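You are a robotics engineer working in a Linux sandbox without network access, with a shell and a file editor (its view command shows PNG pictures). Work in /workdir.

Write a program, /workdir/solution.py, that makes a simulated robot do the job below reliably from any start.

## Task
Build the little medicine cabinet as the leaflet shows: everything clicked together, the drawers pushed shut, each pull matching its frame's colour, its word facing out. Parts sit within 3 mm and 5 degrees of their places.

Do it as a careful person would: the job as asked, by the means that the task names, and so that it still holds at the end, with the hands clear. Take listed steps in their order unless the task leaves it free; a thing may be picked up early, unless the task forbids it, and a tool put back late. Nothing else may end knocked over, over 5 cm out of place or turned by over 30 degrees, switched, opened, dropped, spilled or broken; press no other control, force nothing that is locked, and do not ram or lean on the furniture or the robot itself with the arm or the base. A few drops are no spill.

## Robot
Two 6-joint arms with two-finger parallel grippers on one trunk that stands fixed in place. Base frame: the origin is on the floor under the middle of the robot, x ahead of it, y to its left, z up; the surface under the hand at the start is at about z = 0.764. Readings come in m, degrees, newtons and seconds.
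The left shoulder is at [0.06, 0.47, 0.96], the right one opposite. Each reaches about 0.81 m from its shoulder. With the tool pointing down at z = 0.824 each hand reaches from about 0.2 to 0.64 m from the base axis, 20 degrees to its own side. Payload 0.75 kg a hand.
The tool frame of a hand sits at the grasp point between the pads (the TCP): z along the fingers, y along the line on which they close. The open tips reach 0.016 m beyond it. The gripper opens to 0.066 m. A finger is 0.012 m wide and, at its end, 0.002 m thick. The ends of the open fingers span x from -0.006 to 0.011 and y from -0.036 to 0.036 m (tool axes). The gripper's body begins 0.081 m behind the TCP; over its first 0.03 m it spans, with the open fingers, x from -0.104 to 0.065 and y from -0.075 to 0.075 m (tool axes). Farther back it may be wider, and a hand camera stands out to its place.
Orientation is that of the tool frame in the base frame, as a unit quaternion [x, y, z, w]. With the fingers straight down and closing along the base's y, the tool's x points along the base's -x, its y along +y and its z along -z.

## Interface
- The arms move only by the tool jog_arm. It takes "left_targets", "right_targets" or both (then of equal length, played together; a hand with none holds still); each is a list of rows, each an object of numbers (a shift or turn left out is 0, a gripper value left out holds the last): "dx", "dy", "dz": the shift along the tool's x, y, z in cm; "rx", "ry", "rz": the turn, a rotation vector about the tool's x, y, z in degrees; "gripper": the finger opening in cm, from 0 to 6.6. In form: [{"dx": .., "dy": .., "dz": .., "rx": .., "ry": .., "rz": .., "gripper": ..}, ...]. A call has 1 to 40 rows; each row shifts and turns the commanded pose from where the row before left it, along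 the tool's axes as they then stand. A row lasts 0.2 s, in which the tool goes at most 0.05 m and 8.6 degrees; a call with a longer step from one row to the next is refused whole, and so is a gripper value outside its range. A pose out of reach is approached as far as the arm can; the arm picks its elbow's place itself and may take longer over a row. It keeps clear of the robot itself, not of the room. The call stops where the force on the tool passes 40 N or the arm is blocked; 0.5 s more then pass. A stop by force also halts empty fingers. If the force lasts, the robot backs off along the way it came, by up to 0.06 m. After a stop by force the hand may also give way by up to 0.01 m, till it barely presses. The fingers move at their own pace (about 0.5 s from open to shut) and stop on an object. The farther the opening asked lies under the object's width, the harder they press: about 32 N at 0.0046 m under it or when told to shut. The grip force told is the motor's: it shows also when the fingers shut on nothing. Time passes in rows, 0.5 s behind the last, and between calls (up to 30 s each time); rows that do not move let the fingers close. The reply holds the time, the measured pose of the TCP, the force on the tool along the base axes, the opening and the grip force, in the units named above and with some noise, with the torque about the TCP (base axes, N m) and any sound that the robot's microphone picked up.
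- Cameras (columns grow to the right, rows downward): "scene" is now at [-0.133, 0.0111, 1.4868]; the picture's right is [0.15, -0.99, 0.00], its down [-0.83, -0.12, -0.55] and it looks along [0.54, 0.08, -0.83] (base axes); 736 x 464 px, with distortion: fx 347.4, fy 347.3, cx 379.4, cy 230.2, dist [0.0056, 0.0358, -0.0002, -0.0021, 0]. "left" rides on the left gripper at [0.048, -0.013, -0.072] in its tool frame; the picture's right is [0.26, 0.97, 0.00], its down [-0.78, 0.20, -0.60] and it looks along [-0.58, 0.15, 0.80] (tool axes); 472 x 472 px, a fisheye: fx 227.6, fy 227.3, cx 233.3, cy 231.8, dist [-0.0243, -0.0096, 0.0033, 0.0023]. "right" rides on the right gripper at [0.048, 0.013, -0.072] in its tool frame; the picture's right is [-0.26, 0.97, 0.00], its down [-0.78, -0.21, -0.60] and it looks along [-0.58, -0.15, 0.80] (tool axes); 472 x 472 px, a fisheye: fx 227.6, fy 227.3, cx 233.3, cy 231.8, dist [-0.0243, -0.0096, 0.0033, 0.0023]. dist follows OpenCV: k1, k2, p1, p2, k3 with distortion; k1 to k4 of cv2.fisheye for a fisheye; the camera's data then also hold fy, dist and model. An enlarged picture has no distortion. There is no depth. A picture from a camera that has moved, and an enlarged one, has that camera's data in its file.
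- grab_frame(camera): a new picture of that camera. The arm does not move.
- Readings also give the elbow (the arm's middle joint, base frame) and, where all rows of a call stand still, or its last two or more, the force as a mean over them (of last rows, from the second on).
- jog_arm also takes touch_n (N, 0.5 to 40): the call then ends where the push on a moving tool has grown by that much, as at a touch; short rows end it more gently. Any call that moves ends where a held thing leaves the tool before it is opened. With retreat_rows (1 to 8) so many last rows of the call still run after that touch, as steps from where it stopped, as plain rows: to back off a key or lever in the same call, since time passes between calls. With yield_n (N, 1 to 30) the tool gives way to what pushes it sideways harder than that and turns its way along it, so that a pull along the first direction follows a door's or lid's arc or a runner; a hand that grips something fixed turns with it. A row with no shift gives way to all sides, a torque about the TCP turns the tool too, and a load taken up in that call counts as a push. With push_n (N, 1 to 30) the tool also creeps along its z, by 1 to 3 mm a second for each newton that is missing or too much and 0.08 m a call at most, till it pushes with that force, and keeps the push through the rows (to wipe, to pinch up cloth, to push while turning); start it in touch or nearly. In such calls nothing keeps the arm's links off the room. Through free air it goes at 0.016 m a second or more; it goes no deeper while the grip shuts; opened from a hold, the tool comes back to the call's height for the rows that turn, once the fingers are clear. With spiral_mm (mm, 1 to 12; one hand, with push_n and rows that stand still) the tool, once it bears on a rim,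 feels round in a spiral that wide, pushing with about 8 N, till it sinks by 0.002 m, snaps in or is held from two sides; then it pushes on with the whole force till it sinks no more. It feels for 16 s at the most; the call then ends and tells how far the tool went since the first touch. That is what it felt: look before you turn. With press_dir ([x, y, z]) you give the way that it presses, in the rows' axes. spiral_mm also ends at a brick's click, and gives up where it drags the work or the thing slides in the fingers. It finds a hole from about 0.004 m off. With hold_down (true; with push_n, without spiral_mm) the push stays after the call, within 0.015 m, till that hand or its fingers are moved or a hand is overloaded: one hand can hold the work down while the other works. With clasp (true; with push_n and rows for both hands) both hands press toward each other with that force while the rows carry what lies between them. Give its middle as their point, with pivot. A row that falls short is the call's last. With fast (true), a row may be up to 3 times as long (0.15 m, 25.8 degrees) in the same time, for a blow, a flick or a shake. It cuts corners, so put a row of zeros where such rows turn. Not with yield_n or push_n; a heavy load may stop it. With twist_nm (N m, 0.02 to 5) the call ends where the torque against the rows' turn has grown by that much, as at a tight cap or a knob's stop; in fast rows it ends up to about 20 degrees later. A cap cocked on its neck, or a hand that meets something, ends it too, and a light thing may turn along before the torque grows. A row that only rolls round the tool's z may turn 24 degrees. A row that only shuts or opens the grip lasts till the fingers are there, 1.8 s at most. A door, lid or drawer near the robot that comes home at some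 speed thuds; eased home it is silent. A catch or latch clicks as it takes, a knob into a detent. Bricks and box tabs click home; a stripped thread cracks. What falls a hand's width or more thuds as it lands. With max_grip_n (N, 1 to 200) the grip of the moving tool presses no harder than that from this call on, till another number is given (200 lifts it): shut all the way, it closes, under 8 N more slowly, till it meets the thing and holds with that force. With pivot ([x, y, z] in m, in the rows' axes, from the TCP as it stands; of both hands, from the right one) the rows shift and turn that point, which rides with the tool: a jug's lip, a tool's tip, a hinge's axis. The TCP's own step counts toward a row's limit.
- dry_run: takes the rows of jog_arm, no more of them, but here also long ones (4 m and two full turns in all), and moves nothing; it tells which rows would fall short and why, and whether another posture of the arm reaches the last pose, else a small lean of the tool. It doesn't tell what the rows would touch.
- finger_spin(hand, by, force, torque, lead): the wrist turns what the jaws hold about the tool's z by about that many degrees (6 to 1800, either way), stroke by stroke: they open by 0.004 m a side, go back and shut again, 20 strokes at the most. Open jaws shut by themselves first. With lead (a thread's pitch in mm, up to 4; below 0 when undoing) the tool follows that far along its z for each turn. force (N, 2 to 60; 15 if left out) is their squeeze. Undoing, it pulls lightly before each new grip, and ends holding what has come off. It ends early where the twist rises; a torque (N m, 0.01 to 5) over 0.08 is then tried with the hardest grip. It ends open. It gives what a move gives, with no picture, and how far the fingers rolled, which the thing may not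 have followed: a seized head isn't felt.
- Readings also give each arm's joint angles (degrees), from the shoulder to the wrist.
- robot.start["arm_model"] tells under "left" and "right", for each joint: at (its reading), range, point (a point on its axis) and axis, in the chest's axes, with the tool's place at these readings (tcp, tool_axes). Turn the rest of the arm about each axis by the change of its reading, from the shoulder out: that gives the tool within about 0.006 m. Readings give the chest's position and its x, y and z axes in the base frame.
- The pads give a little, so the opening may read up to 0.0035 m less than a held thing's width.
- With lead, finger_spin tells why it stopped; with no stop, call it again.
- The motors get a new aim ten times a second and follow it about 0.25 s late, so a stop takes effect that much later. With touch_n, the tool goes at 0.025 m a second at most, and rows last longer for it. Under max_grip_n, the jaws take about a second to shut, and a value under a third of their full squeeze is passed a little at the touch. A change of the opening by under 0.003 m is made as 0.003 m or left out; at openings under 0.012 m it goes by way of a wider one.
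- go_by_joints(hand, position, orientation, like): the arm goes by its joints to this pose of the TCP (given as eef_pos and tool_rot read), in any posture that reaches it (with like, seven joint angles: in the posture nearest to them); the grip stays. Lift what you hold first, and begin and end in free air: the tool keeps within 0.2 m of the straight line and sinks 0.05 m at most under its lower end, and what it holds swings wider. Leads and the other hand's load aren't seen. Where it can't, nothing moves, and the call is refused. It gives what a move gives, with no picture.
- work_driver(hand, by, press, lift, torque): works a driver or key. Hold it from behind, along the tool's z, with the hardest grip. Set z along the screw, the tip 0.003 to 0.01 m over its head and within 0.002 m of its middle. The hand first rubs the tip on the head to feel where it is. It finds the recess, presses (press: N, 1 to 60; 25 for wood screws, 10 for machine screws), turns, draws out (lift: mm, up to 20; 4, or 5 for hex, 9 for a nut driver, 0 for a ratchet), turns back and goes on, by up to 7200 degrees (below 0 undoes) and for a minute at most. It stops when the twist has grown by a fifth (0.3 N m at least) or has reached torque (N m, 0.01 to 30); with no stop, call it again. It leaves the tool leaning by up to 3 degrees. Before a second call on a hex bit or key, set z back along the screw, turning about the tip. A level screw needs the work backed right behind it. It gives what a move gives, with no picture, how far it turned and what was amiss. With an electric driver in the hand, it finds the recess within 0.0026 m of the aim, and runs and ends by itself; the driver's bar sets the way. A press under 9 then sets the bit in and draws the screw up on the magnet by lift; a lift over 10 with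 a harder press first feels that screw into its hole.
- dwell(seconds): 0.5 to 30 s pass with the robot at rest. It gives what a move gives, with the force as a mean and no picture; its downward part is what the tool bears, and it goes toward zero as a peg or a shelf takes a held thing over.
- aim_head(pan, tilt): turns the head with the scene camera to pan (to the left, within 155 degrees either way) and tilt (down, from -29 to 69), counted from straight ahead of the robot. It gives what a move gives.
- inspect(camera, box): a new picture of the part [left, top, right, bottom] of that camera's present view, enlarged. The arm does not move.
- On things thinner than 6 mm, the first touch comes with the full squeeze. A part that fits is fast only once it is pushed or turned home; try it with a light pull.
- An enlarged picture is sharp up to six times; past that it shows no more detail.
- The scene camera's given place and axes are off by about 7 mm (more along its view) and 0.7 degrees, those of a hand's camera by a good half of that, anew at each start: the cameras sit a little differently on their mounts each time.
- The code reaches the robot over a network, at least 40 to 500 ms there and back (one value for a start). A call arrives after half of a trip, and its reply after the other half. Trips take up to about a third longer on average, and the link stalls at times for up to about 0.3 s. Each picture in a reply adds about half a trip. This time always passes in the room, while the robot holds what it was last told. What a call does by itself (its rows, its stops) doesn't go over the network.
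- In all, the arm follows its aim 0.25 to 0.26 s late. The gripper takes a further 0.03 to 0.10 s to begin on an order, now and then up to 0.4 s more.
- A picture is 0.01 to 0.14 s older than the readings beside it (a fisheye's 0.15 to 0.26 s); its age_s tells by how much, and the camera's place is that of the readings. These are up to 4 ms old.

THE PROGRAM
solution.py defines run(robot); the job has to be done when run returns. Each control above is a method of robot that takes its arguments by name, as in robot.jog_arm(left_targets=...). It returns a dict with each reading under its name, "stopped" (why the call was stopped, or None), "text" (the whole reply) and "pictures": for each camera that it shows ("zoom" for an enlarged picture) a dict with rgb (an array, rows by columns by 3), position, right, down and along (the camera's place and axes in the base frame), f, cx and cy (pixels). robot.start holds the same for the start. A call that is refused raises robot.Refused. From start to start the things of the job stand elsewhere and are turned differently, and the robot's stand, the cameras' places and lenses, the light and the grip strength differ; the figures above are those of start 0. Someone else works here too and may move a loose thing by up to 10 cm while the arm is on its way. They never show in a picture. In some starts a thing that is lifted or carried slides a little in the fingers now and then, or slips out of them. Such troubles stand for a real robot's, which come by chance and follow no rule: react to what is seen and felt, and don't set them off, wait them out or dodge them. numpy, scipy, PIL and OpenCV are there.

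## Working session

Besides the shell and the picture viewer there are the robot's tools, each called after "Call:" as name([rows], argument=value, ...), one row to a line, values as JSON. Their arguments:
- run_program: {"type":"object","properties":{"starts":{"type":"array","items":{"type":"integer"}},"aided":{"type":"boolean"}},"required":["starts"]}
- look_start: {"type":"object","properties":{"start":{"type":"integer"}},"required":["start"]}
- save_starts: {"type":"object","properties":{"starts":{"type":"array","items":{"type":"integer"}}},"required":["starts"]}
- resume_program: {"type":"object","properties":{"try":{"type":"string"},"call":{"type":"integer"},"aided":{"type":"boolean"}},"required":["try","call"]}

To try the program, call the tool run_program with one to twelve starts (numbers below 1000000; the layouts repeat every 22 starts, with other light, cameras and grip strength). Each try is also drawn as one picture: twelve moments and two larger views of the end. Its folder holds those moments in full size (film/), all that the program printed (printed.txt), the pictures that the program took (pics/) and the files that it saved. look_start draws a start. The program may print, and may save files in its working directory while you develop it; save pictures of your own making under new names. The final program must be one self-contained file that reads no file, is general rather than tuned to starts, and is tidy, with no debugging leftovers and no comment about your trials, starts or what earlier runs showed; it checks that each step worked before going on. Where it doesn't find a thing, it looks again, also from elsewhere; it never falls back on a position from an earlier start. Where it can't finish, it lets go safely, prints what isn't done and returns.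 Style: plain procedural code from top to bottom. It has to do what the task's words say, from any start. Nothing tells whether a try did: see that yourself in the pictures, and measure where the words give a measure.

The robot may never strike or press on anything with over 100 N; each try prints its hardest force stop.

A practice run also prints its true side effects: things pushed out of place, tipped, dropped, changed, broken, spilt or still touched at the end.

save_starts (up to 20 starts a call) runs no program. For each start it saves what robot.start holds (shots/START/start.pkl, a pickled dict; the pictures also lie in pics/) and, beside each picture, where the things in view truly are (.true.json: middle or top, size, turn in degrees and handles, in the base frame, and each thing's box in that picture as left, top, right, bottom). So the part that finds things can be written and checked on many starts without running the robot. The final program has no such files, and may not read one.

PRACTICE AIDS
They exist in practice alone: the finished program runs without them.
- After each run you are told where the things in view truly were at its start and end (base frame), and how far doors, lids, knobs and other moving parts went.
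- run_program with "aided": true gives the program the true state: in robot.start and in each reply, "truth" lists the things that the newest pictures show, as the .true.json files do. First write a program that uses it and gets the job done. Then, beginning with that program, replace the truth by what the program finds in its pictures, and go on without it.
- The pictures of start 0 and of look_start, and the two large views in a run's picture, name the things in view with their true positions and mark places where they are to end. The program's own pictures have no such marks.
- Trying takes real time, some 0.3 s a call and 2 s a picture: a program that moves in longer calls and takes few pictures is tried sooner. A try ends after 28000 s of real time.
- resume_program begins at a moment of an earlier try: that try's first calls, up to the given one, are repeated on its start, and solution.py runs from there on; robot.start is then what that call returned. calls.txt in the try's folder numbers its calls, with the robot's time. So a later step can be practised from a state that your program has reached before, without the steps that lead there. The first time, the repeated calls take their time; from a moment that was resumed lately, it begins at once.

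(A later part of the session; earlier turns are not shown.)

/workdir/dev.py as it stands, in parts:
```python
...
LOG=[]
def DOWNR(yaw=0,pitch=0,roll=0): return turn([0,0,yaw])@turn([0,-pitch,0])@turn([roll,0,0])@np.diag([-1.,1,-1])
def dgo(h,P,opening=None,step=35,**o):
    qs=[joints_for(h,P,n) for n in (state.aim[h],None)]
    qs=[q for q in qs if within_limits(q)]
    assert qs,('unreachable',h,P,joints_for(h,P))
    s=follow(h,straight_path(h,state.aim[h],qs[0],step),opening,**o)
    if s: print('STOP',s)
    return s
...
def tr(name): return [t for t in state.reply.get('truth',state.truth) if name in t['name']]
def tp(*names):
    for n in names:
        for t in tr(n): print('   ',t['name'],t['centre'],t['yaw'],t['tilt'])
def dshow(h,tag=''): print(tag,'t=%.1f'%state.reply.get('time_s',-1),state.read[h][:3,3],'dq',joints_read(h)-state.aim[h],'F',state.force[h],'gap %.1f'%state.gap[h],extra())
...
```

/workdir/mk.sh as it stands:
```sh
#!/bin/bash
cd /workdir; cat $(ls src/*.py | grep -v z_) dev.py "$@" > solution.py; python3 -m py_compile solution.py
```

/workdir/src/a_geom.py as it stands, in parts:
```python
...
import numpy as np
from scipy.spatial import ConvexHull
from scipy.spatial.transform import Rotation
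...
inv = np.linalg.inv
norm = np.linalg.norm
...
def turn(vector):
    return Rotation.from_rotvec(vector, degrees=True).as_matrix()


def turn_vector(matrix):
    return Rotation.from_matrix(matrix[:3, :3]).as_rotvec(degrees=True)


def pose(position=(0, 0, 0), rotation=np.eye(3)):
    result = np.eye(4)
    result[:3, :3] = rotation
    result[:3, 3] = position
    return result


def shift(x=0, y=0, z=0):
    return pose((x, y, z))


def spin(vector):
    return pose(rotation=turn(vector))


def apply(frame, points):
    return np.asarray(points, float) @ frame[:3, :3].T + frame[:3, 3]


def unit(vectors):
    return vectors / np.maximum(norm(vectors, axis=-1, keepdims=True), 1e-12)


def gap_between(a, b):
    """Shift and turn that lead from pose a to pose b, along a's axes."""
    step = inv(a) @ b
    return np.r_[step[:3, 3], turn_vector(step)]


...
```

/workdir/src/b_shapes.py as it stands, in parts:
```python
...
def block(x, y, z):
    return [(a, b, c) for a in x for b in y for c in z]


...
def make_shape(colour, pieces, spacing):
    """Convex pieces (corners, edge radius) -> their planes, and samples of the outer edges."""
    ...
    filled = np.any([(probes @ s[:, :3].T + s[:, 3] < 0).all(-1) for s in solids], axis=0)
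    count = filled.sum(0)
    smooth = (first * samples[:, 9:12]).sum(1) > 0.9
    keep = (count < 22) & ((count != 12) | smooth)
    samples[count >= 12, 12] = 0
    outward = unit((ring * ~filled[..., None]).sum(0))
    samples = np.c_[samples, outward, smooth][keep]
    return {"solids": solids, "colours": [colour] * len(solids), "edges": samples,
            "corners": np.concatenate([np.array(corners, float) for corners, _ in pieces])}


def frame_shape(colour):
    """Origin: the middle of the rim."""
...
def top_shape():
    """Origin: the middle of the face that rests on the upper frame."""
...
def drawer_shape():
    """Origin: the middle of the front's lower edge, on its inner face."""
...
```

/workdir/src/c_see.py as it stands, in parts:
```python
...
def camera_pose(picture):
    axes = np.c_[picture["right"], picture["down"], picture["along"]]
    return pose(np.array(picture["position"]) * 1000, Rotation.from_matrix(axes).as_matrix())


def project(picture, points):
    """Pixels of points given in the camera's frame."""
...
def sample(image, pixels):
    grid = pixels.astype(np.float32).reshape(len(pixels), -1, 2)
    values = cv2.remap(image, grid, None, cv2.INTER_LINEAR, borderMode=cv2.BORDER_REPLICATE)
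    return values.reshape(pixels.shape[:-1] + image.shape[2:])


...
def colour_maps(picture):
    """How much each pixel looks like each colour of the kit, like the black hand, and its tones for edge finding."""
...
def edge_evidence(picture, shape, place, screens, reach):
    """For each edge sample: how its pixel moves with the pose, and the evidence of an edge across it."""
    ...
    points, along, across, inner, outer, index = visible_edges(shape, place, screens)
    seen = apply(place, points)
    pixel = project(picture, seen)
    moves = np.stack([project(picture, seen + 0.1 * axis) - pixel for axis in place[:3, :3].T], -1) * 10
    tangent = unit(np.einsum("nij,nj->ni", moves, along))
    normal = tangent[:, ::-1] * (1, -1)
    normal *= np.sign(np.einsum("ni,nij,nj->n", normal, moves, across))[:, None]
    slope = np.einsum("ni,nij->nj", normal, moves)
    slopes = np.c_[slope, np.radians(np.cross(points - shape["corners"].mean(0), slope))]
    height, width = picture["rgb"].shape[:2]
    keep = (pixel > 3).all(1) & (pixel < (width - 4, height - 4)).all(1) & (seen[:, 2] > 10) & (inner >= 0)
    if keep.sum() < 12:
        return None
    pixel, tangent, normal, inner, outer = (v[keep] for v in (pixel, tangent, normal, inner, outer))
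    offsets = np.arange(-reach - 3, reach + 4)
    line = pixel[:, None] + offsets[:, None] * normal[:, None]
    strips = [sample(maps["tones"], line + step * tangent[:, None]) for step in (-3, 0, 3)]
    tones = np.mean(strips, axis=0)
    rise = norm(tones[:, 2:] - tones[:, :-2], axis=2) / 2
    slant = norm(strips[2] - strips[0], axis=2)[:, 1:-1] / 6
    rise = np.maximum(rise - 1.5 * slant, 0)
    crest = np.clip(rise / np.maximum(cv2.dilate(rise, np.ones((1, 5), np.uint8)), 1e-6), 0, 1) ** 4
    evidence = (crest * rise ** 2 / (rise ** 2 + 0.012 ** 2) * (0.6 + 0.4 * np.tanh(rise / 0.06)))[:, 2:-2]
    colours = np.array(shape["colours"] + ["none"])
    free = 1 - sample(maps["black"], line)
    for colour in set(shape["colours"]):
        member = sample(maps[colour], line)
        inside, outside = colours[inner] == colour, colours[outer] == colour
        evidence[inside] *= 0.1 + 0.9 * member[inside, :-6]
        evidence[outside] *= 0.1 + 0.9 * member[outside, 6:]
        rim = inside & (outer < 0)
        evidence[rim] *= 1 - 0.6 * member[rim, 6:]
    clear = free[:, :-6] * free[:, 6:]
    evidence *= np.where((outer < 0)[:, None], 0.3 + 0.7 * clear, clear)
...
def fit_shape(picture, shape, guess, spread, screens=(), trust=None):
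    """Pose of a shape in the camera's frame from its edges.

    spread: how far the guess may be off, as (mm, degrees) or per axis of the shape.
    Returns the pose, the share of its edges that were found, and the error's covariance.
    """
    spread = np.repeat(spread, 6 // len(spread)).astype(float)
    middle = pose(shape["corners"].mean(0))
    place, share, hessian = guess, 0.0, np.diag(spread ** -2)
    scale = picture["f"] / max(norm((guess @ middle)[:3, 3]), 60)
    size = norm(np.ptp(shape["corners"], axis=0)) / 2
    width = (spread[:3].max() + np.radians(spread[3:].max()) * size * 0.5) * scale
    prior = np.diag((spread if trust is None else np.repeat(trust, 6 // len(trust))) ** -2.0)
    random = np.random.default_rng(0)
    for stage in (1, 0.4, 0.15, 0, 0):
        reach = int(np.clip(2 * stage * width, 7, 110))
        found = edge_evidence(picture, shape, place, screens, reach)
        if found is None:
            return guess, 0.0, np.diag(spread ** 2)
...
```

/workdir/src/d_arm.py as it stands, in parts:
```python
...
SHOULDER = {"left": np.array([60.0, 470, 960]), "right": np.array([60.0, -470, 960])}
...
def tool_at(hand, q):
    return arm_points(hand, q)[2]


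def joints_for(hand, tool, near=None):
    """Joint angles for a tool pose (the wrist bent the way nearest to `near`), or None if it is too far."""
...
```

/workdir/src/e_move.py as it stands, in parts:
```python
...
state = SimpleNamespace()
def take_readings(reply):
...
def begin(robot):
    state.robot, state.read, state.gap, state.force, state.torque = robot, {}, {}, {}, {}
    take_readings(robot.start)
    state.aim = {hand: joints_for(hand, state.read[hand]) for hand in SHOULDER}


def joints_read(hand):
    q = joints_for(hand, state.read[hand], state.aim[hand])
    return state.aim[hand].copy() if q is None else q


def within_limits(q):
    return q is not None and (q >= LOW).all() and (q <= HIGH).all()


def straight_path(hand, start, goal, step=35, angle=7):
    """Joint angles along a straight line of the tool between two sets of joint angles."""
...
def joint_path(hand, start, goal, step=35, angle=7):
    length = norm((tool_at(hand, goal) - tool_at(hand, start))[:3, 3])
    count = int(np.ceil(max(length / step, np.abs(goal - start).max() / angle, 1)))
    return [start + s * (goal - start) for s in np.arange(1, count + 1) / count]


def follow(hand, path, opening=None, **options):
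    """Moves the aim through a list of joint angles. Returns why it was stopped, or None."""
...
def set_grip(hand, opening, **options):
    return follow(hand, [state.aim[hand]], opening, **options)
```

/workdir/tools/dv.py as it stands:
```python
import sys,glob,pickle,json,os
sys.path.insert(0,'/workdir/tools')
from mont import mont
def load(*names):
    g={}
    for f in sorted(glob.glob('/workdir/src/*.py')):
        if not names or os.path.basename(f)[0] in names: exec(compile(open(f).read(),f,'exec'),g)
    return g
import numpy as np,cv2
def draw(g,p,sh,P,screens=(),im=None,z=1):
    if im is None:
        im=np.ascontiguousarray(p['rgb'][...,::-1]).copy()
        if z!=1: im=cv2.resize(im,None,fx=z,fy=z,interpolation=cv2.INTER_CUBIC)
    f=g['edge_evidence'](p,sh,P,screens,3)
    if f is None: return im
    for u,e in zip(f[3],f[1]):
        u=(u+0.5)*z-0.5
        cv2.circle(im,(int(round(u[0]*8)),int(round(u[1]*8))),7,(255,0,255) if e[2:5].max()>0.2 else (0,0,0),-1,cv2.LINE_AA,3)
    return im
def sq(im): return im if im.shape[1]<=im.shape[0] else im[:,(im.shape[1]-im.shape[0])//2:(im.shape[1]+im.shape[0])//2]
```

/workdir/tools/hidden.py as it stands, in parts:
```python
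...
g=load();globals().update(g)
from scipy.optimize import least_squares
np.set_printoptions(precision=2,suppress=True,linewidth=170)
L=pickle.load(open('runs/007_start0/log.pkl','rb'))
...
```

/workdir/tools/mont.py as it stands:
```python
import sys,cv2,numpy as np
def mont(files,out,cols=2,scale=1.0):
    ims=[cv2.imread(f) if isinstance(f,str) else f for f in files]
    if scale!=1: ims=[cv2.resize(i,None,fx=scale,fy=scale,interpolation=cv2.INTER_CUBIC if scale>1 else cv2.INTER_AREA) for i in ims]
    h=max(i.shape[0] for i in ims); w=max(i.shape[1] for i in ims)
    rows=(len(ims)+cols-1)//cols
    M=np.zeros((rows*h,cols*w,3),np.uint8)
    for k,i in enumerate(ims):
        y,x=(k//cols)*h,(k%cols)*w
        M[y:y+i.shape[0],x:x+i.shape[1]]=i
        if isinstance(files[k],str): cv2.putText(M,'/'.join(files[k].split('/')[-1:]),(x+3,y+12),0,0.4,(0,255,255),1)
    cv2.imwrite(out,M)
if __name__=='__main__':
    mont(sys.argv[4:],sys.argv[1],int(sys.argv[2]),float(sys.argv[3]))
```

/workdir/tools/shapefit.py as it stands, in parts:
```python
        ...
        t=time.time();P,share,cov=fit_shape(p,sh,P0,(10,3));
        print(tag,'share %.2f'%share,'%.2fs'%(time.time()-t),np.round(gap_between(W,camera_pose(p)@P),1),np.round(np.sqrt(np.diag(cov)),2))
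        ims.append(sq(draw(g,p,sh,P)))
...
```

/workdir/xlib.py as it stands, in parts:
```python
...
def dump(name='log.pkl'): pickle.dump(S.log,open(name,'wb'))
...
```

View /workdir/out/a.png

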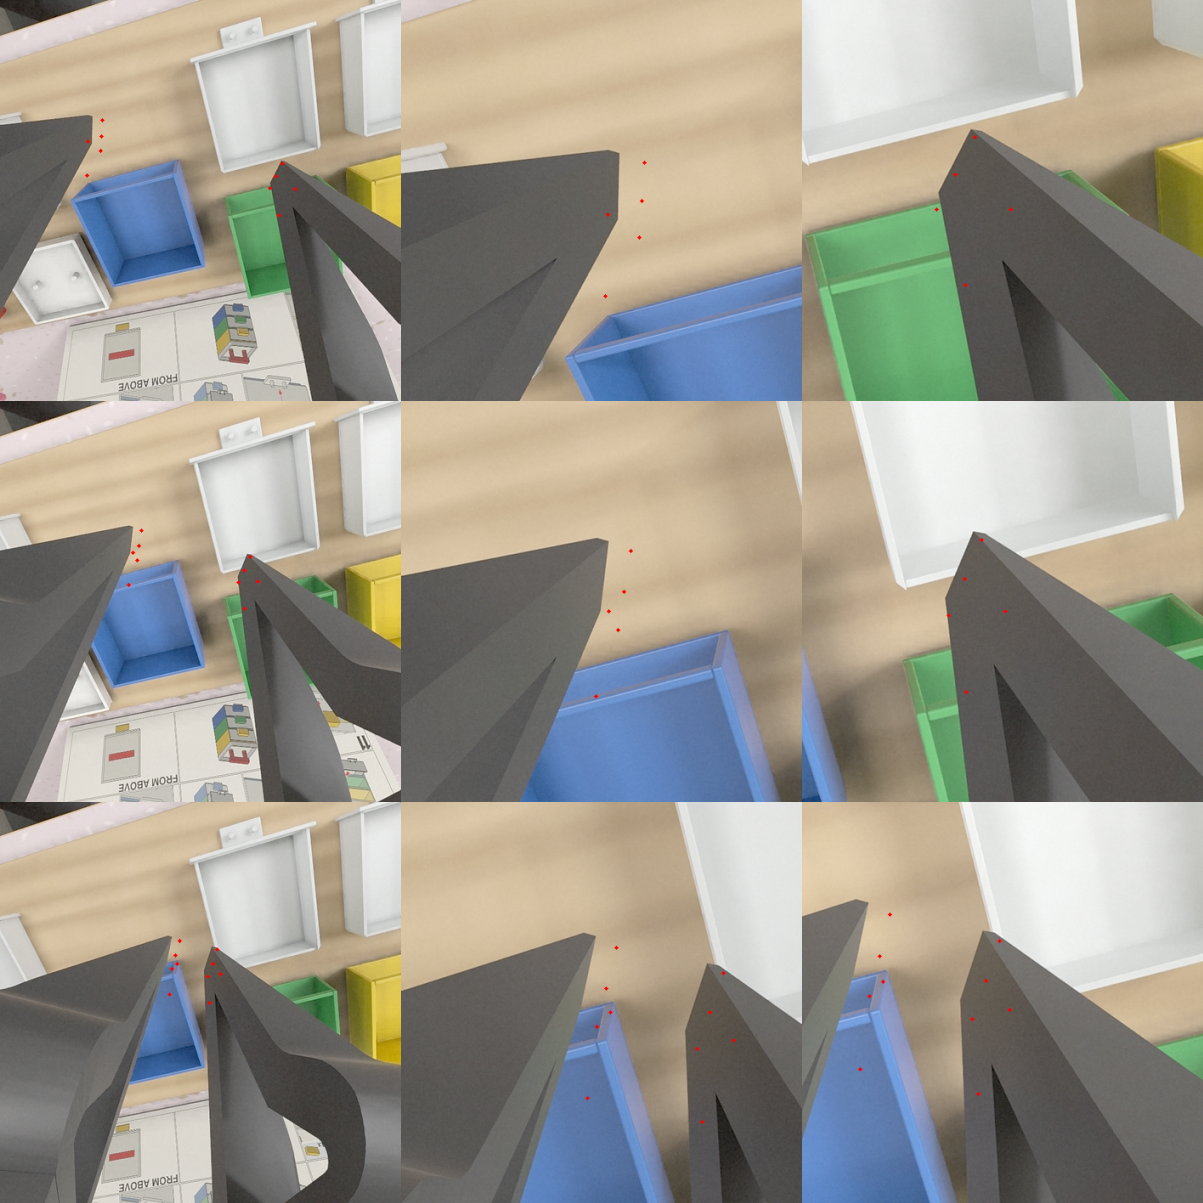

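```bash
cd /workdir; python3 - <<'E'
s=open('src/c_see.py').read()
s=s.replace('''    free = 1 - sample(maps["black"], line)
''','''    free = 1 - sample(maps["black"], line) * ("black" not in shape["colours"])
''')
open('src/c_see.py','w').write(s)
E
cat > tools/pfit.py <<'E'
import sys,time;sys.path.insert(0,'tools')
from dv import *
g=load();globals().update(g)
from scipy.spatial import cKDTree
np.set_printoptions(precision=2,suppress=True,linewidth=170)
def pfit(fn,par,views,poses,prior=(20,10),its=8,R0=14,psig=3):
    """views: (picture, pose index, arg[, pre]); poses: list of camera-frame poses"""
    names=list(par);x=np.array([par[k] for k in names],float);x0=x.copy();P0=[p.copy() for p in poses];n=len(x)
    for it in range(its):
        R=max(4,int(R0*0.75**it));H=np.zeros((n+6*len(poses),)*2);b=np.zeros(len(H));cache={};tot=0;cnt=0
        for p,k,arg in views:
            if arg not in cache:
                sh=fn(dict(zip(names,x)),arg);D=[]
                for j in range(n):
                    s2=fn(dict(zip(names,x+0.003*np.eye(n)[j])),arg)
                    f=lambda e:np.c_[e[:,:3],np.abs(e[:,3:6])]
                    d,i=cKDTree(f(s2['edges'])).query(f(sh['edges']));D.append((s2['edges'][i,:3]-sh['edges'][:,:3])/0.003*(d<0.02)[:,None])
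                cache[arg]=sh,np.array(D).reshape(n,len(sh['edges']),3)
            sh,D=cache[arg]
            f=edge_evidence(p,sh,poses[k],(),R)
            if f is None: continue
            sl,ev,cl,px,nr,idx=f;o=np.arange(-R,R+1);w=ev*np.exp(-0.5*(o/(R/2.5))**2);t=w.sum(1);off=w@o/np.maximum(t,1e-9)
            wt=t/(t+0.3)/(1+(off/(R/3))**2)/2
            J=np.zeros((len(idx),len(H)));J[:,:n]=np.einsum('jni,ni->nj',D[:,idx],sl[:,:3]);J[:,n+6*k:n+6*k+6]=sl
            H+=(J.T*wt)@J;b+=(J.T*wt)@off;tot+=(ev[:,R-1:R+2].max(1)>0.2).sum();cnt+=cl.sum()
            mid=pose(sh['corners'].mean(0))
        pr=np.r_[np.full(n,psig**-2.),np.tile(np.repeat(prior,3)**-2.,len(poses))]
        dr=np.r_[x-x0,np.concatenate([gap_between(a@mid,c@mid) for a,c in zip(P0,poses)])]
        d=np.linalg.solve(H+np.diag(pr),b-pr*dr);x+=d[:n]
        for k in range(len(poses)):
            s=d[n+6*k:n+6*k+6];poses[k]=poses[k]@mid@pose(s[:3],turn(s[3:]))@inv(mid)
    sd=np.sqrt(np.diag(inv(H+np.diag(pr))))
    print('share %.2f'%(tot/cnt),', '.join('%s=%.2f(%.2f)'%(k,v,s) for k,v,s in zip(names,x,sd)))
    return dict(zip(names,x)),poses
E
cat > tools/fing.py <<'E'
exec(open('tools/pfit.py').read())
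def fingers(P,gap):
    pieces=[]
    for s in(-1,1):
        y=lambda v:s*(gap/2+v)
        pieces.append(([(P['a'],y(0),16),(P['b'],y(0),16),(P['a'],y(P['t']),16),(P['b'],y(P['t']),16),(P['c'],y(0),-20),(P['d'],y(0),-20),(P['e'],y(P['f']),-20),(P['c'],y(P['f']),-20)],0))
    sh=make_shape('black',pieces,1.0);sh['edges']=sh['edges'][sh['edges'][:,2]>-12]
    return sh
ve=g['visible_edges']
def outl(shape,place,screens=()):
    r=ve(shape,place,screens);k=r[4]<0
    return tuple(v[k] for v in r)
g['visible_edges']=outl
L=pickle.load(open('runs/009_start1/log.pkl','rb'))
par=dict(a=-5,b=5.5,t=1.2,c=-6,d=15,e=13,f=14)
views=[(r['p'],int(r['cam']=='right'),round(r['gap'][r['cam']],1)) for r in L[3:]]
poses=[inv(camera_pose(L[i]['p']))@L[i]['read'][h] for i,h in((3,'left'),(12,'right'))];nom=[p.copy() for p in poses]
for k,i in((0,3),(1,12)): poses[k]=fit_shape(L[i]['p'],fingers(par,66),poses[k],(4,0.3))[0]
par,poses=pfit(fingers,par,views,poses,prior=(5,0.3),R0=30,its=12)
for a,b in zip(nom,poses): print(gap_between(a,b))
mont([draw(g,v[0],fingers(par,v[2]),poses[v[1]]) for v in [views[i] for i in(0,1,2,7,9,10)]],'out/a.png',3,0.8)
sh=fingers(par,66);G={'left':[],'right':[]}
for s in list(range(20))+list(range(22,42)):
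    d=pickle.load(open(f'shots/{s}/start.pkl','rb'))
    for h in G:
        p=d['pictures'][h];M=pose(np.array(d[h+'_eef_pos'])*1000,Rotation.from_quat(d[h+'_tool_rot']).as_matrix());n=inv(camera_pose(p))@M
        P,share,_=fit_shape(p,sh,n,(4,0.3));G[h].append(np.r_[gap_between(n,P),share,inv(n)[:3,3],p['f']])
for h in G: print(h,np.median(G[h],0),'\n',np.std(G[h],0))
E
python3 tools/fing.py
```

```text
share 0.68 a=0.48(1.34), b=9.90(1.33), t=0.12(0.06), c=-15.17(1.38), d=8.47(2.37), e=15.94(1.33), f=18.05(0.25)
[-1.03 -2.6  -2.87  0.06 -0.23 -0.49]
[-6.67  1.94  5.01  0.11 -0.27  0.06]
left [ -0.29  -1.16  -2.12  -0.03  -0.08   0.04   0.71  48.25 -12.79 -72.49 227.6 ] 
 [2.84 2.27 3.63 0.1  0.04 0.18 0.11 0.56 0.33 0.78 0.  ]
right [  0.81  -0.25  -1.03   0.03  -0.09  -0.09   0.74  48.15  12.86 -72.1  227.6 ] 
 [3.   2.49 3.21 0.1  0.04 0.15 0.08 0.47 0.49 0.21 0.  ]
```

View /workdir/out/a.png

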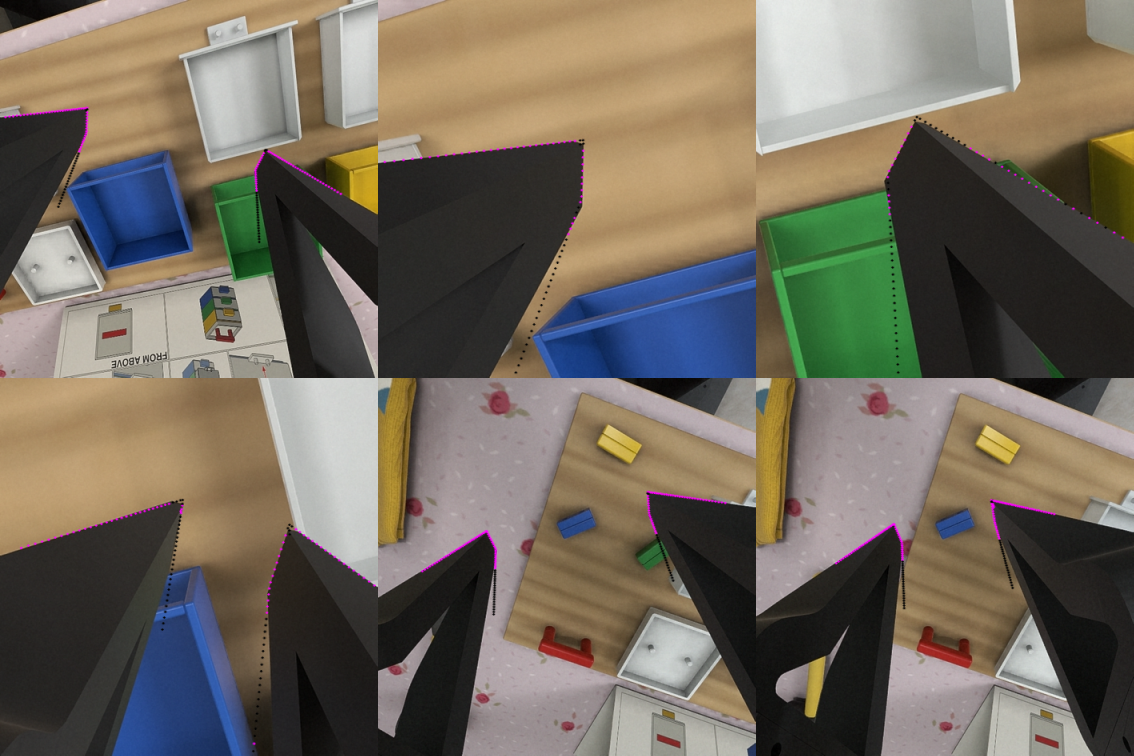

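```bash
cd /workdir; sed -i "s/^par=dict.*/par=dict(a=0,b=10,t=1.2,c=-5,d=15,e=15,f=17,g=0)/; s/(P\['c'\],y(0),-20),(P\['d'\],y(0),-20)/(P['c'],y(P['g']),-20),(P['d'],y(P['g']),-20)/; s/R0=30,its=12/R0=24,its=14,psig=5/" tools/fing.py; python3 tools/fing.py
```

```text
share 0.90 a=0.32(1.90), b=10.34(1.90), t=1.62(0.10), c=-12.30(1.90), d=17.87(2.06), e=17.33(1.90), f=17.33(0.27), g=3.38(0.06)
[-2.1  -2.45 -2.89  0.19 -0.23 -0.37]
[-7.77  1.84  5.01  0.2  -0.31  0.12]
left [ -1.68  -0.85  -0.94  -0.    -0.02   0.04   0.96  48.25 -12.79 -72.49 227.6 ] 
 [3.34 2.47 4.89 0.1  0.04 0.17 0.07 0.56 0.33 0.78 0.  ]
right [ -0.49  -0.4    0.24   0.04  -0.01  -0.07   0.98  48.15  12.86 -72.1  227.6 ] 
 [3.34 2.64 3.81 0.1  0.04 0.17 0.06 0.47 0.49 0.21 0.  ]
```

View /workdir/out/a.png

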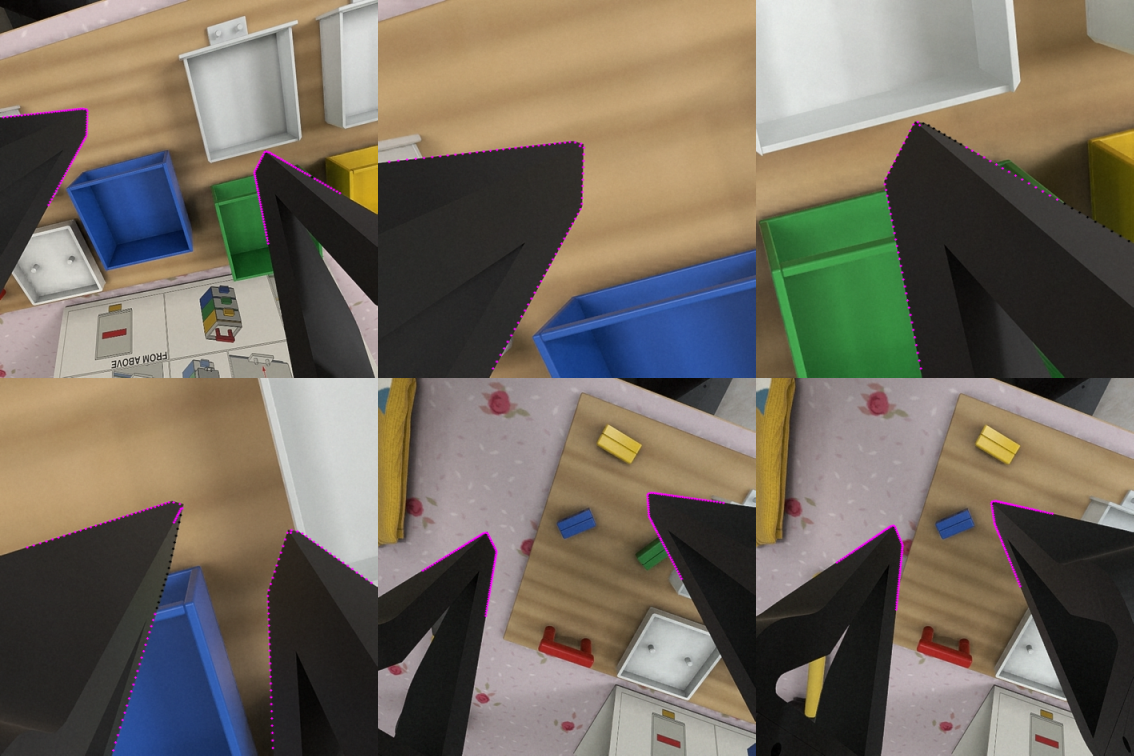

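```bash
cd /workdir
python3 - <<'E'
import sys;sys.path.insert(0,'tools')
from dv import *
ims=[]
for s in range(20):
    im=cv2.imread(f'shots/{s}/pics/000_right.png')
    for t in json.load(open(f'shots/{s}/pics/000_right.true.json'))['things']:
        if 'pull' in t['name']:
            b=t['box'];u,v=(b[0]+b[2])//2,(b[1]+b[3])//2
            ims.append(cv2.resize(cv2.getRectSubPix(im,(64,64),(u,v)),None,fx=1.7,fy=1.7,interpolation=cv2.INTER_CUBIC))
mont(ims,'out/a.png',12)
E
```

```text
(no output)
```

View /workdir/out/a.png

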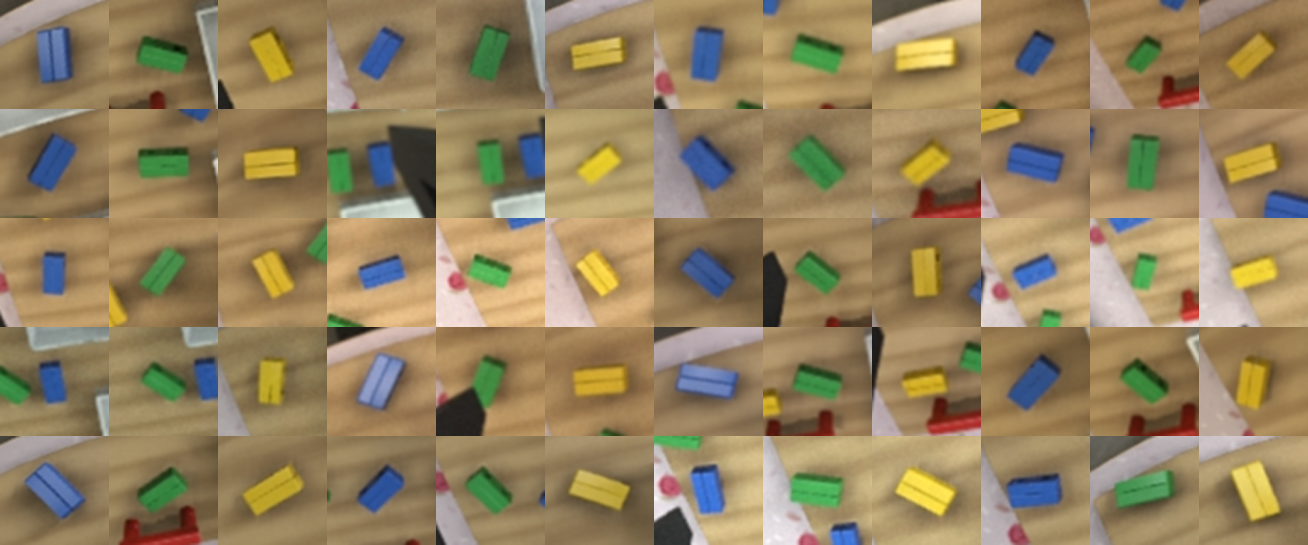

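```bash
cd /workdir; cat >> src/b_shapes.py <<'E'

def finger_shape(opening):
    """The fingers' ends in the tool's frame."""
    outline = [(-1, 0, 16), (9, 0, 16), (-1, 1.6, 16), (9, 1.6, 16),
               (-13.6, 3.4, -20), (16.6, 3.4, -20), (16, 17.3, -20), (-13.6, 17.3, -20)]
    pieces = [([(x, side * (opening / 2 + y), z) for x, y, z in outline], 0) for side in (-1, 1)]
    shape = make_shape("black", pieces, 1.0)
    shape["edges"] = shape["edges"][shape["edges"][:, 2] > -12]
    return shape


def join(parts):
    """One shape from several (shape, pose) pairs."""
    whole = {"solids": [], "colours": [], "edges": [], "corners": []}
    for shape, place in parts:
        whole["solids"] += [planes @ inv(place) for planes in shape["solids"]]
        whole["colours"] += shape["colours"]
        whole["corners"] += [apply(place, corners) for corners in shape["corners"]]
        edges = shape["edges"].copy()
        for i in (0, 3, 6, 9, 13):
            edges[:, i:i + 3] = edges[:, i:i + 3] @ place[:3, :3].T
        edges[:, :3] += place[:3, 3]
        whole["edges"].append(edges)
    whole["edges"] = np.concatenate(whole["edges"])
    return whole


def middle_of(shape):
    corners = np.concatenate(shape["corners"])
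    return (corners.min(0) + corners.max(0)) / 2

E
python3 - <<'E'
s=open('src/b_shapes.py').read()
s=s.replace('''"corners": np.concatenate([np.array(corners, float) for corners, _ in pieces])}''','''"corners": [np.array(corners, float) for corners, _ in pieces]}''')
open('src/b_shapes.py','w').write(s)
s=open('src/c_see.py').read()
s=s.replace('shape["corners"].mean(0)','middle_of(shape)').replace('np.ptp(shape["corners"], axis=0)','np.ptp(np.concatenate(shape["corners"]), axis=0)')
s=s.replace('''    if keep.sum() < 12:''','''    if "black" in shape["colours"]:
        keep &= outer < 0
    if keep.sum() < 12:''')
s+='''
def silhouettes(picture, shape, place, scale=1.0):
    """Masks of the shape's colours as the camera would see them."""
    height, width = picture["rgb"].shape[:2]
    labels = np.zeros((round(height * scale), round(width * scale)), np.uint8)
    names = sorted(set(shape["colours"]))
    pieces = [(apply(place, corners), colour) for corners, colour in zip(shape["corners"], shape["colours"])]
    for corners, colour in sorted(pieces, key=lambda piece: -norm(piece[0].mean(0))):
        if corners[:, 2].min() > 5:
            pixels = np.clip(project(picture, corners) * scale, -3000, 3000)
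            cv2.fillConvexPoly(labels, cv2.convexHull(np.int32(pixels * 8)), names.index(colour) + 1, shift=3)
    return {name: (labels == index + 1).astype(np.float32) for index, name in enumerate(names)}


def centre_by_colour(picture, shape, guess, reach):
    """Turns a guess about the camera till it lies on its colours, by up to `reach` mm.

    Returns it and how well the colours match (0 to 1).
    """
    middle = apply(guess, middle_of(shape))
    per_mm = picture["f"] / norm(middle)
    scale = min(1.0, 1.0 / per_mm, 40 / (reach * per_mm))
    pad = int(reach * per_mm * scale) + 1
    maps = colour_maps(picture)
    hidden = maps["black"] * ("black" not in shape["colours"])
    score, area = 0, 1e-6
    for colour, mask in silhouettes(picture, shape, guess, scale).items():
        signed = cv2.resize(2 * maps[colour] - 1 + hidden, mask.shape[::-1], interpolation=cv2.INTER_AREA)
        band = 2 * int(max(1, 3 * per_mm * scale)) + 1
        template = 1.5 * mask - 0.5 * cv2.dilate(mask, np.ones((band, band), np.uint8))
        score = score + cv2.matchTemplate(np.pad(signed, pad), template, cv2.TM_CCORR)
        area += np.abs(template).sum()
    score = score / area - 0.03 * (np.hypot(*np.mgrid[-pad:pad + 1, -pad:pad + 1]) / pad) ** 2
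    best = np.unravel_index(score.argmax(), score.shape)
    wanted = (np.array(best[::-1]) - pad) / scale
    moves = np.stack([project(picture, middle + axis) - project(picture, middle) for axis in (X, Y, Z)], -1)
    step = np.linalg.lstsq(np.r_[moves, [unit(middle)]], np.r_[wanted, 0], rcond=None)[0]
    return spin(np.degrees(np.cross(unit(middle), step) / norm(middle))) @ guess, score.max()

'''
open('src/c_see.py','w').write(s)
s=open('tools/pfit.py').read().replace("sh['corners'].mean(0)","middle_of(sh)");open('tools/pfit.py','w').write(s)
s=open('src/a_geom.py').read().replace("from scipy.spatial import ConvexHull","from scipy.optimize import least_squares\nfrom scipy.spatial import ConvexHull");open('src/a_geom.py','w').write(s)
s=open('src/e_move.py').read()
s=s.replace('''    state.aim = {hand: joints_for(hand, state.read[hand]) for hand in SHOULDER}
''','''    state.aim = {hand: joints_for(hand, state.read[hand]) for hand in SHOULDER}
    state.lens = {name: dict(picture) for name, picture in robot.start["pictures"].items()}
    state.mount = {hand: inv(state.read[hand]) @ camera_pose(state.lens[hand]) for hand in SHOULDER}
    state.told_mount = dict(state.mount)
    state.errors = {hand: np.zeros(9) for hand in SHOULDER}
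    state.sightings = {hand: [] for hand in SHOULDER}
''')
s+='''

def true_tool(hand, q, errors=None):
    """Where the tool truly is when the joints read q."""
    errors = state.errors[hand] if errors is None else errors
    return pose(errors[6:]) @ tool_at(hand, q + errors[:6])


def tool(hand):
    return true_tool(hand, joints_read(hand))


def joints_to(hand, target, near=None):
    """The readings at which the tool truly has this pose, or None where it cannot."""
    errors = state.errors[hand]
    for start in (state.aim[hand] if near is None else near, None):
        q = joints_for(hand, pose(-errors[6:]) @ target, start)
        if q is not None and within_limits(q - errors[:6]):
            return q - errors[:6]
    return None
'''
open('src/e_move.py','w').write(s)
E
cat > src/f_look.py <<'E'

# ---------------------------------------------------------------- looking with the hands' cameras

def photograph(camera, points=None):
    """A picture, enlarged round these points (in the camera's frame) where that helps."""
    if points is not None:
        lens = state.lens[camera]
        size = np.array(lens["rgb"].shape[1::-1])
        pixels = np.clip(project(lens, points), 0, size - 1)
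        half = max((np.ptp(pixels, axis=0) / size).max() / 2, 0.075) * size
        if half[0] < 0.37 * size[0] or camera == "scene":
            half = np.minimum(half, size / 2)
            centre = np.clip((pixels.min(0) + pixels.max(0)) / 2, half, size - half)
            box = [int(v) for v in np.r_[centre - half, centre + half]]
            return take_readings(state.robot.inspect(camera=camera, box=box))["pictures"]["zoom"]
    return take_readings(state.robot.grab_frame(camera=camera))["pictures"][camera]


def around(shape, place, margin):
    corners = np.concatenate(shape["corners"])
    low, high = corners.min(0) - margin, corners.max(0) + margin
    return apply(place, block(*zip(low, high)))


def eye(hand, picture=None):
    """True pose of a hand's camera, now or when it took this picture."""
    if picture is None:
        return tool(hand) @ state.mount[hand]
    q = joints_for(hand, camera_pose(picture) @ inv(state.told_mount[hand]), state.aim[hand])
    return true_tool(hand, joints_read(hand) if q is None else q) @ state.mount[hand]


def find_mount(hand):
    """Finds where the camera sits on the hand from the open fingers in its picture."""
    fingers = finger_shape(state.gap[hand])
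    guess = inv(state.told_mount[hand])
    picture = photograph(hand, apply(guess, block((-10, 14), (-50, 50), (0, 20))))
    fits = [fit_shape(picture, fingers, guess @ shift(z=z), (5, 0.2)) for z in (0, -6, 6)]
    place, share, _ = max(fits, key=lambda fit: fit[1])
    note("mount", hand, picture, fingers, place, share, gap_between(guess, place))
    if share > 0.8:
        state.mount[hand] = inv(place)
    return share > 0.8


def learn_errors(hand, picture, camera):
    """Fits the joints' zero errors to all poses that the camera was found to have."""
    q = joints_for(hand, camera_pose(picture) @ inv(state.told_mount[hand]), state.aim[hand])
    state.sightings[hand].append((q, camera @ inv(state.mount[hand])))

    def misfit(errors):
        gaps = [gap_between(seen, true_tool(hand, q, errors)) / (2, 2, 2, 0.4, 0.4, 0.4) for q, seen in state.sightings[hand]]
        return np.r_[np.ravel(gaps), errors / (1.5, 1.5, 1.5, 2.5, 2.5, 2.5, 8, 8, 3)]

    state.errors[hand] = least_squares(misfit, state.errors[hand], loss="soft_l1", f_scale=2).x


def look(hand, shape, guess, spread, screens=(), picture=None, trust=None):
    """Pose of a shape as a hand's camera sees it, and the share of its edges that were found."""
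    if picture is None:
        picture = photograph(hand, around(shape, inv(eye(hand)) @ guess, 4 + spread[0]))
    camera = eye(hand, picture)
    start = inv(camera) @ guess
    screens = [(other, inv(camera) @ place) for other, place in screens]
    starts = [start]
    if spread[0] > 4:
        starts.append(centre_by_colour(picture, shape, start, 3 * spread[0])[0])
        spread = (0.6 * spread[0],) + tuple(spread[1:])
    place, share, _ = max((fit_shape(picture, shape, s, spread, screens, trust) for s in starts), key=lambda fit: fit[1])
    note("look", hand, picture, shape, place, share, gap_between(start, place), screens)
    return camera @ place, share

E
cat >> dev.py <<'E'
VERB=True
def note(tag,cam,p,shape=None,place=None,share=None,gap=None,screens=()):
    if VERB and share is not None: print('  ~%s %s %s #%d share %.2f'%(tag,cam,'/'.join(sorted(set(shape['colours']))),len(LOG),share),np.round(gap,1) if gap is not None else '')
    LOG.append(dict(tag=tag,cam=cam,p={k:v for k,v in p.items() if k!='maps'},shape=shape,place=place,share=share,screens=screens,truth=state.reply.get('truth'),t=state.reply.get('time_s')))
def tpose(t):
    "true pose of a part in my part frames (upright parts; pulls lying word down or upright)"
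    c=np.array(t['centre'])*1000;n=t['name'];R=turn([0,0,t['yaw']+90])
    if 'pull' in n:
        return pose(c,R)@(spin([0,-90,0]) if t['tilt']>45 else np.eye(4))@shift(0,0,-10.5)
    off={'frame':(0,0,28 if 'blue' in n else 27.5),'top':(0,0,-5.5),'drawer':(-43.5,0,-21),'handle':(0,0,-21)}[n.split()[-1]]
    return pose(c,R)@pose(off)
def ggo(h,P,opening=None,step=35,still=0,**o):
    q=joints_to(h,P);assert q is not None,('unreachable',h,P,joints_for(h,P))
    s=follow(h,straight_path(h,state.aim[h],q,step)+[q]*still,opening,**o)
    if s: print('STOP',s[:150])
    return s
def garrive(h,P,up=Z*20,n=3,tol=0.6):
    "run-up along -up, corrected on readings"
    q=joints_to(h,P);d=joints_to(h,pose(up)@P,q)-q;d=np.where(np.abs(d)>1.5,d,np.sign(d+1e-9)*1.5)
    lag=-np.sign(d)*0
    for i in range(n):
        a=q-lag
        follow(h,straight_path(h,state.aim[h],a+d)+joint_path(h,a+d,a,angle=0.8)+[a])
        e=joints_read(h)-q;lag=lag+e;g=(tool(h)-P)[:3,3]
        if norm(g-unit(up)*(g@unit(up)))<tol and norm(g)<1.5: break
    print('  arrive',i+1,g)
    return lag
def glide(h,delta,step=3,**o):
    a=true_tool(h,state.aim[h]);q=joints_to(h,pose(delta)@a)
    s=follow(h,straight_path(h,state.aim[h],q,step),**o)
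    if s: print('STOP',s[:200])
    return s
def dcal(h,parts,poses):
    whole=join(parts)
    for i,P in enumerate(poses):
        ggo(h,P,still=1)
        if i==0: find_mount(h)
        p=photograph(h);W,share=look(h,whole,np.eye(4),(20,4) if i==0 else (6,1.5),picture=p,trust=(30,6))
        learn_errors(h,p,inv(W)@eye(h,p))
    print('errors',h,state.errors[h])
def dsave(name):
    _pk.dump({k:v for k,v in vars(state).items() if k not in('robot','reply')},open(name,'wb'))
E
cat > tools/show.py <<'E'
import sys;sys.path.insert(0,'tools')
from dv import *
g=load()
run=glob.glob(f'runs/{sys.argv[1]}_*')[0] if '/' not in sys.argv[1] else sys.argv[1];L=pickle.load(open(run+'/log.pkl','rb'))
ims=[]
for a in sys.argv[4:]:
    raw=a.endswith('r');i=int(a.rstrip('r'));r=L[i]
    im=np.ascontiguousarray(r['p']['rgb'][...,::-1]) if raw or r.get('shape') is None else draw(g,r['p'],r['shape'],r['place'],r['screens'])
    im=im.copy()
    if len(sys.argv)>6: im=np.ascontiguousarray(sq(im))
    cv2.putText(im,f"#{i} {r['tag']}",(3,14),0,0.55,(0,255,255),1);ims.append(im)
mont(ims,'out/a.png',int(sys.argv[2]),float(sys.argv[3]))
E
cat > e6.py <<'E'
def press(h,n=30):
    for f in(5,10,15,20,25,30):
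        s=follow(h,[state.aim[h]]*8,push_n=f);dshow(h,'push %d'%f)
        if 'click' in state.reply['text']: break
def main(robot):
    begin(robot);h='left'
    SH={'blue drawer frame':frame_shape('blue'),'green drawer frame':frame_shape('green'),'yellow drawer frame':frame_shape('yellow'),'cabinet top':top_shape(),'small drawer':drawer_shape()}
    dgo('right',pose((350,-280,1050),DOWNR()))
    take_readings(robot.aim_head(pan=14,tilt=45));state.lens['scene']=photograph('scene')
    parts=[(SH[t['name']],tpose(t)) for t in state.reply['truth'] if t['name'] in SH]
    dcal(h,parts,[pose((330,330,940),DOWNR(0,-10)),pose((400,200,930),DOWNR(70,0)),pose((420,330,930),DOWNR(-100,0)),pose((250,200,920),DOWNR(0,25))])
    gr=SH['green drawer frame'];bl=SH['blue drawer frame']
    W=tpose(tr('green drawer frame')[0]);B=tpose(tr('blue drawer frame')[0])
    G=pose((3.5,54,-8),DOWNR())
    ggo(h,shift(z=50)@W@G,30,still=1);W,_=look(h,gr,W,(4,1.5))
    garrive(h,W@G,Z*35);set_grip(h,0);dshow(h,'gripped')
    glide(h,Z*90,20);glide(h,Z*0)
    Hd,_=look(h,gr,tool(h)@inv(G),(3,3));G=inv(Hd)@tool(h);tp('green drawer frame');print(Hd[:3,3],turn_vector(Hd))
    ggo(h,B@shift(0,0,50+40)@G,still=1);B,_=look(h,bl,B,(5,2),[(gr,tool(h)@inv(G))]);tp('blue drawer frame')
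    garrive(h,B@shift(0,0,50+10)@G);photograph('scene',around(bl,inv(camera_pose(state.lens['scene']))@B@shift(z=25),20))
    p=photograph(h);B,_=look(h,bl,B,(2,1),[(gr,tool(h)@inv(G))],p);Hd,_=look(h,gr,tool(h)@inv(G),(2,1),picture=p);G=inv(Hd)@tool(h)
    print('rel',gap_between(B,Hd))
    for i in range(8):
        glide(h,-Z*2,1);dshow(h,'down');print('   rel',gap_between(B,tool(h)@inv(G)))
    set_grip(h,20);glide(h,Z*50,20);tp('drawer frame')
    photograph('scene',around(bl,inv(camera_pose(state.lens['scene']))@B@shift(z=25),20))
    set_grip(h,0)
    P=B@pose((3.5,0,50-46.5+16+4),DOWNR());ggo(h,shift(z=70)@P);garrive(h,P,n=2)
    press(h)
    photograph('scene',around(bl,inv(camera_pose(state.lens['scene']))@B@shift(z=25),20));tp('drawer frame')
E
./mk.sh e6.py
```

```text
(no output)
```

Call:
run_program(starts=[3], aided=true)

```text
start 3: the program ran to its end; ended at 29 s after 12 calls; force stops 0; side effects: none; picture: runs/010_start3/film.png
truly, at the start (base frame, m): blue drawer frame middle [0.445, 0.22, 0.801], turned -90.0 degrees; small drawer middle [0.34, 0.515, 0.794], turned -90.0 degrees; small drawer middle [0.34, 0.37, 0.794], turned -90.0 degrees; small drawer middle [0.34, 0.07, 0.794], turned -90.0 degrees; green drawer frame middle [0.505, 0.37, 0.8], turned -90.0 degrees; yellow drawer frame middle [0.505, 0.515, 0.8], turned -90.0 degrees; cabinet top middle [0.505, 0.07, 0.783], turned -90.0 degrees; carrying handle middle [0.54, -0.07, 0.794], turned -90.0 degrees; blue drawer pull middle [0.419, -0.043, 0.781], turned -48.0 degrees; green drawer pull middle [0.487, -0.108, 0.781], turned -54.0 degrees; yellow drawer pull middle [0.283, -0.094, 0.781], turned 108.0 degrees; medicine cabinet kit board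 middle [0.415, 0.22, 0.768], turned -90.0 degrees; medicine cabinet leaflet middle [0.703, 0.21, 0.897], turned -92.0 degrees
truly, at the end (base frame, m): blue drawer frame middle [0.445, 0.22, 0.801], turned -90.0 degrees; small drawer middle [0.34, 0.515, 0.794], turned -90.0 degrees; small drawer middle [0.34, 0.37, 0.794], turned -90.0 degrees; small drawer middle [0.34, 0.07, 0.794], turned -90.0 degrees; green drawer frame middle [0.505, 0.37, 0.8], turned -90.0 degrees; yellow drawer frame middle [0.505, 0.515, 0.8], turned -90.0 degrees; cabinet top middle [0.505, 0.07, 0.783], turned -90.0 degrees; carrying handle middle [0.54, -0.07, 0.794], turned -90.0 degrees; blue drawer pull middle [0.419, -0.043, 0.781], turned -48.0 degrees; green drawer pull middle [0.487, -0.108, 0.781], turned -54.0 degrees; yellow drawer pull middle [0.283, -0.094, 0.781], turned 108.0 degrees; medicine cabinet kit board middle [0.415, 0.22, 0.768], turned -90.0 degrees; yellow t-shirt middle [0.377, -0.427, 0.775], its own corners (two of the hem, then the upper outer ends) [[0.486, -0.4, 0.777], [0.485, -0.475, 0.772], [0.406, -0.494, 0.773], [0.406, -0.364, 0.775]], the middle of its top edge [0.488, -0.423, 0.773], 29% lying open; right tool box catch middle [0.638, -0.427, 0.896], turned to 0.0 degrees (shut 0.0, open 100.0); medicine cabinet leaflet middle [0.703, 0.21, 0.897], turned -92.0 degrees
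truly, parts that move: right tool box catch turns from 0 (shut) to 100 (open) degrees: 0 at the start, 0 to 0 on the way, 0 at the end
    ~~~~^^^^^^^
  File "solution.py", line 723, in main
    W=tpose(tr('green drawer frame')[0]);B=tpose(tr('blue drawer frame')[0])
            ~~^^^^^^^^^^^^^^^^^^^^^^
  File "solution.py", line 657, in tr
    def tr(name): return [t for t in state.reply.get('truth',state.truth) if name in t['name']]
                                                             ^^^^^^^^^^^
AttributeError: 'types.SimpleNamespace' object has no attribute 'truth'
Traceback (most recent call last):
  File "solution.py", line 665, in run
    try: main(robot)
         ~~~~^^^^^^^
  File "solution.py", line 723, in main
    W=tpose(tr('green drawer frame')[0]);B=tpose(tr('blue drawer frame')[0])
            ~~^^^^^^^^^^^^^^^^^^^^^^
  File "solution.py", line 657, in tr
    def tr(name): return [t for t in state.reply.get('truth',state.truth) if name in t['name']]
                                                             ^^^^^^^^^^^
AttributeError: 'types.SimpleNamespace' object has no attribute 'truth'
```

```bash
cd /workdir; sed -i "s/state.reply.get('truth',state.truth)/state.reply['truth']/" dev.py; ./mk.sh e6.py; head -6 runs/010_start3/printed.txt
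```

```text
  ~mount left black #0 share 0.97 [ 0.9  0.7 -2.9  0.1 -0.  -0.1]
  ~look left blue/green/white/yellow #1 share 0.64 [-27.2 -22.   18.   -0.9   2.2   1.5]
  ~look left blue/green/white/yellow #2 share 0.67 [ 9.2 -9.8  0.1 -0.8 -0.7 -0.3]
  ~look left blue/green/white/yellow #3 share 0.75 [-6.4 15.6 -2.5  1.   0.4  0. ]
  ~look left blue/green/white/yellow #4 share 0.61 [ -9.9 -14.4   8.5  -1.1   0.6  -0.3]
errors left [-0.11  0.18 -0.54  1.8  -0.77  0.66 -7.18 -4.49 -1.08]
```

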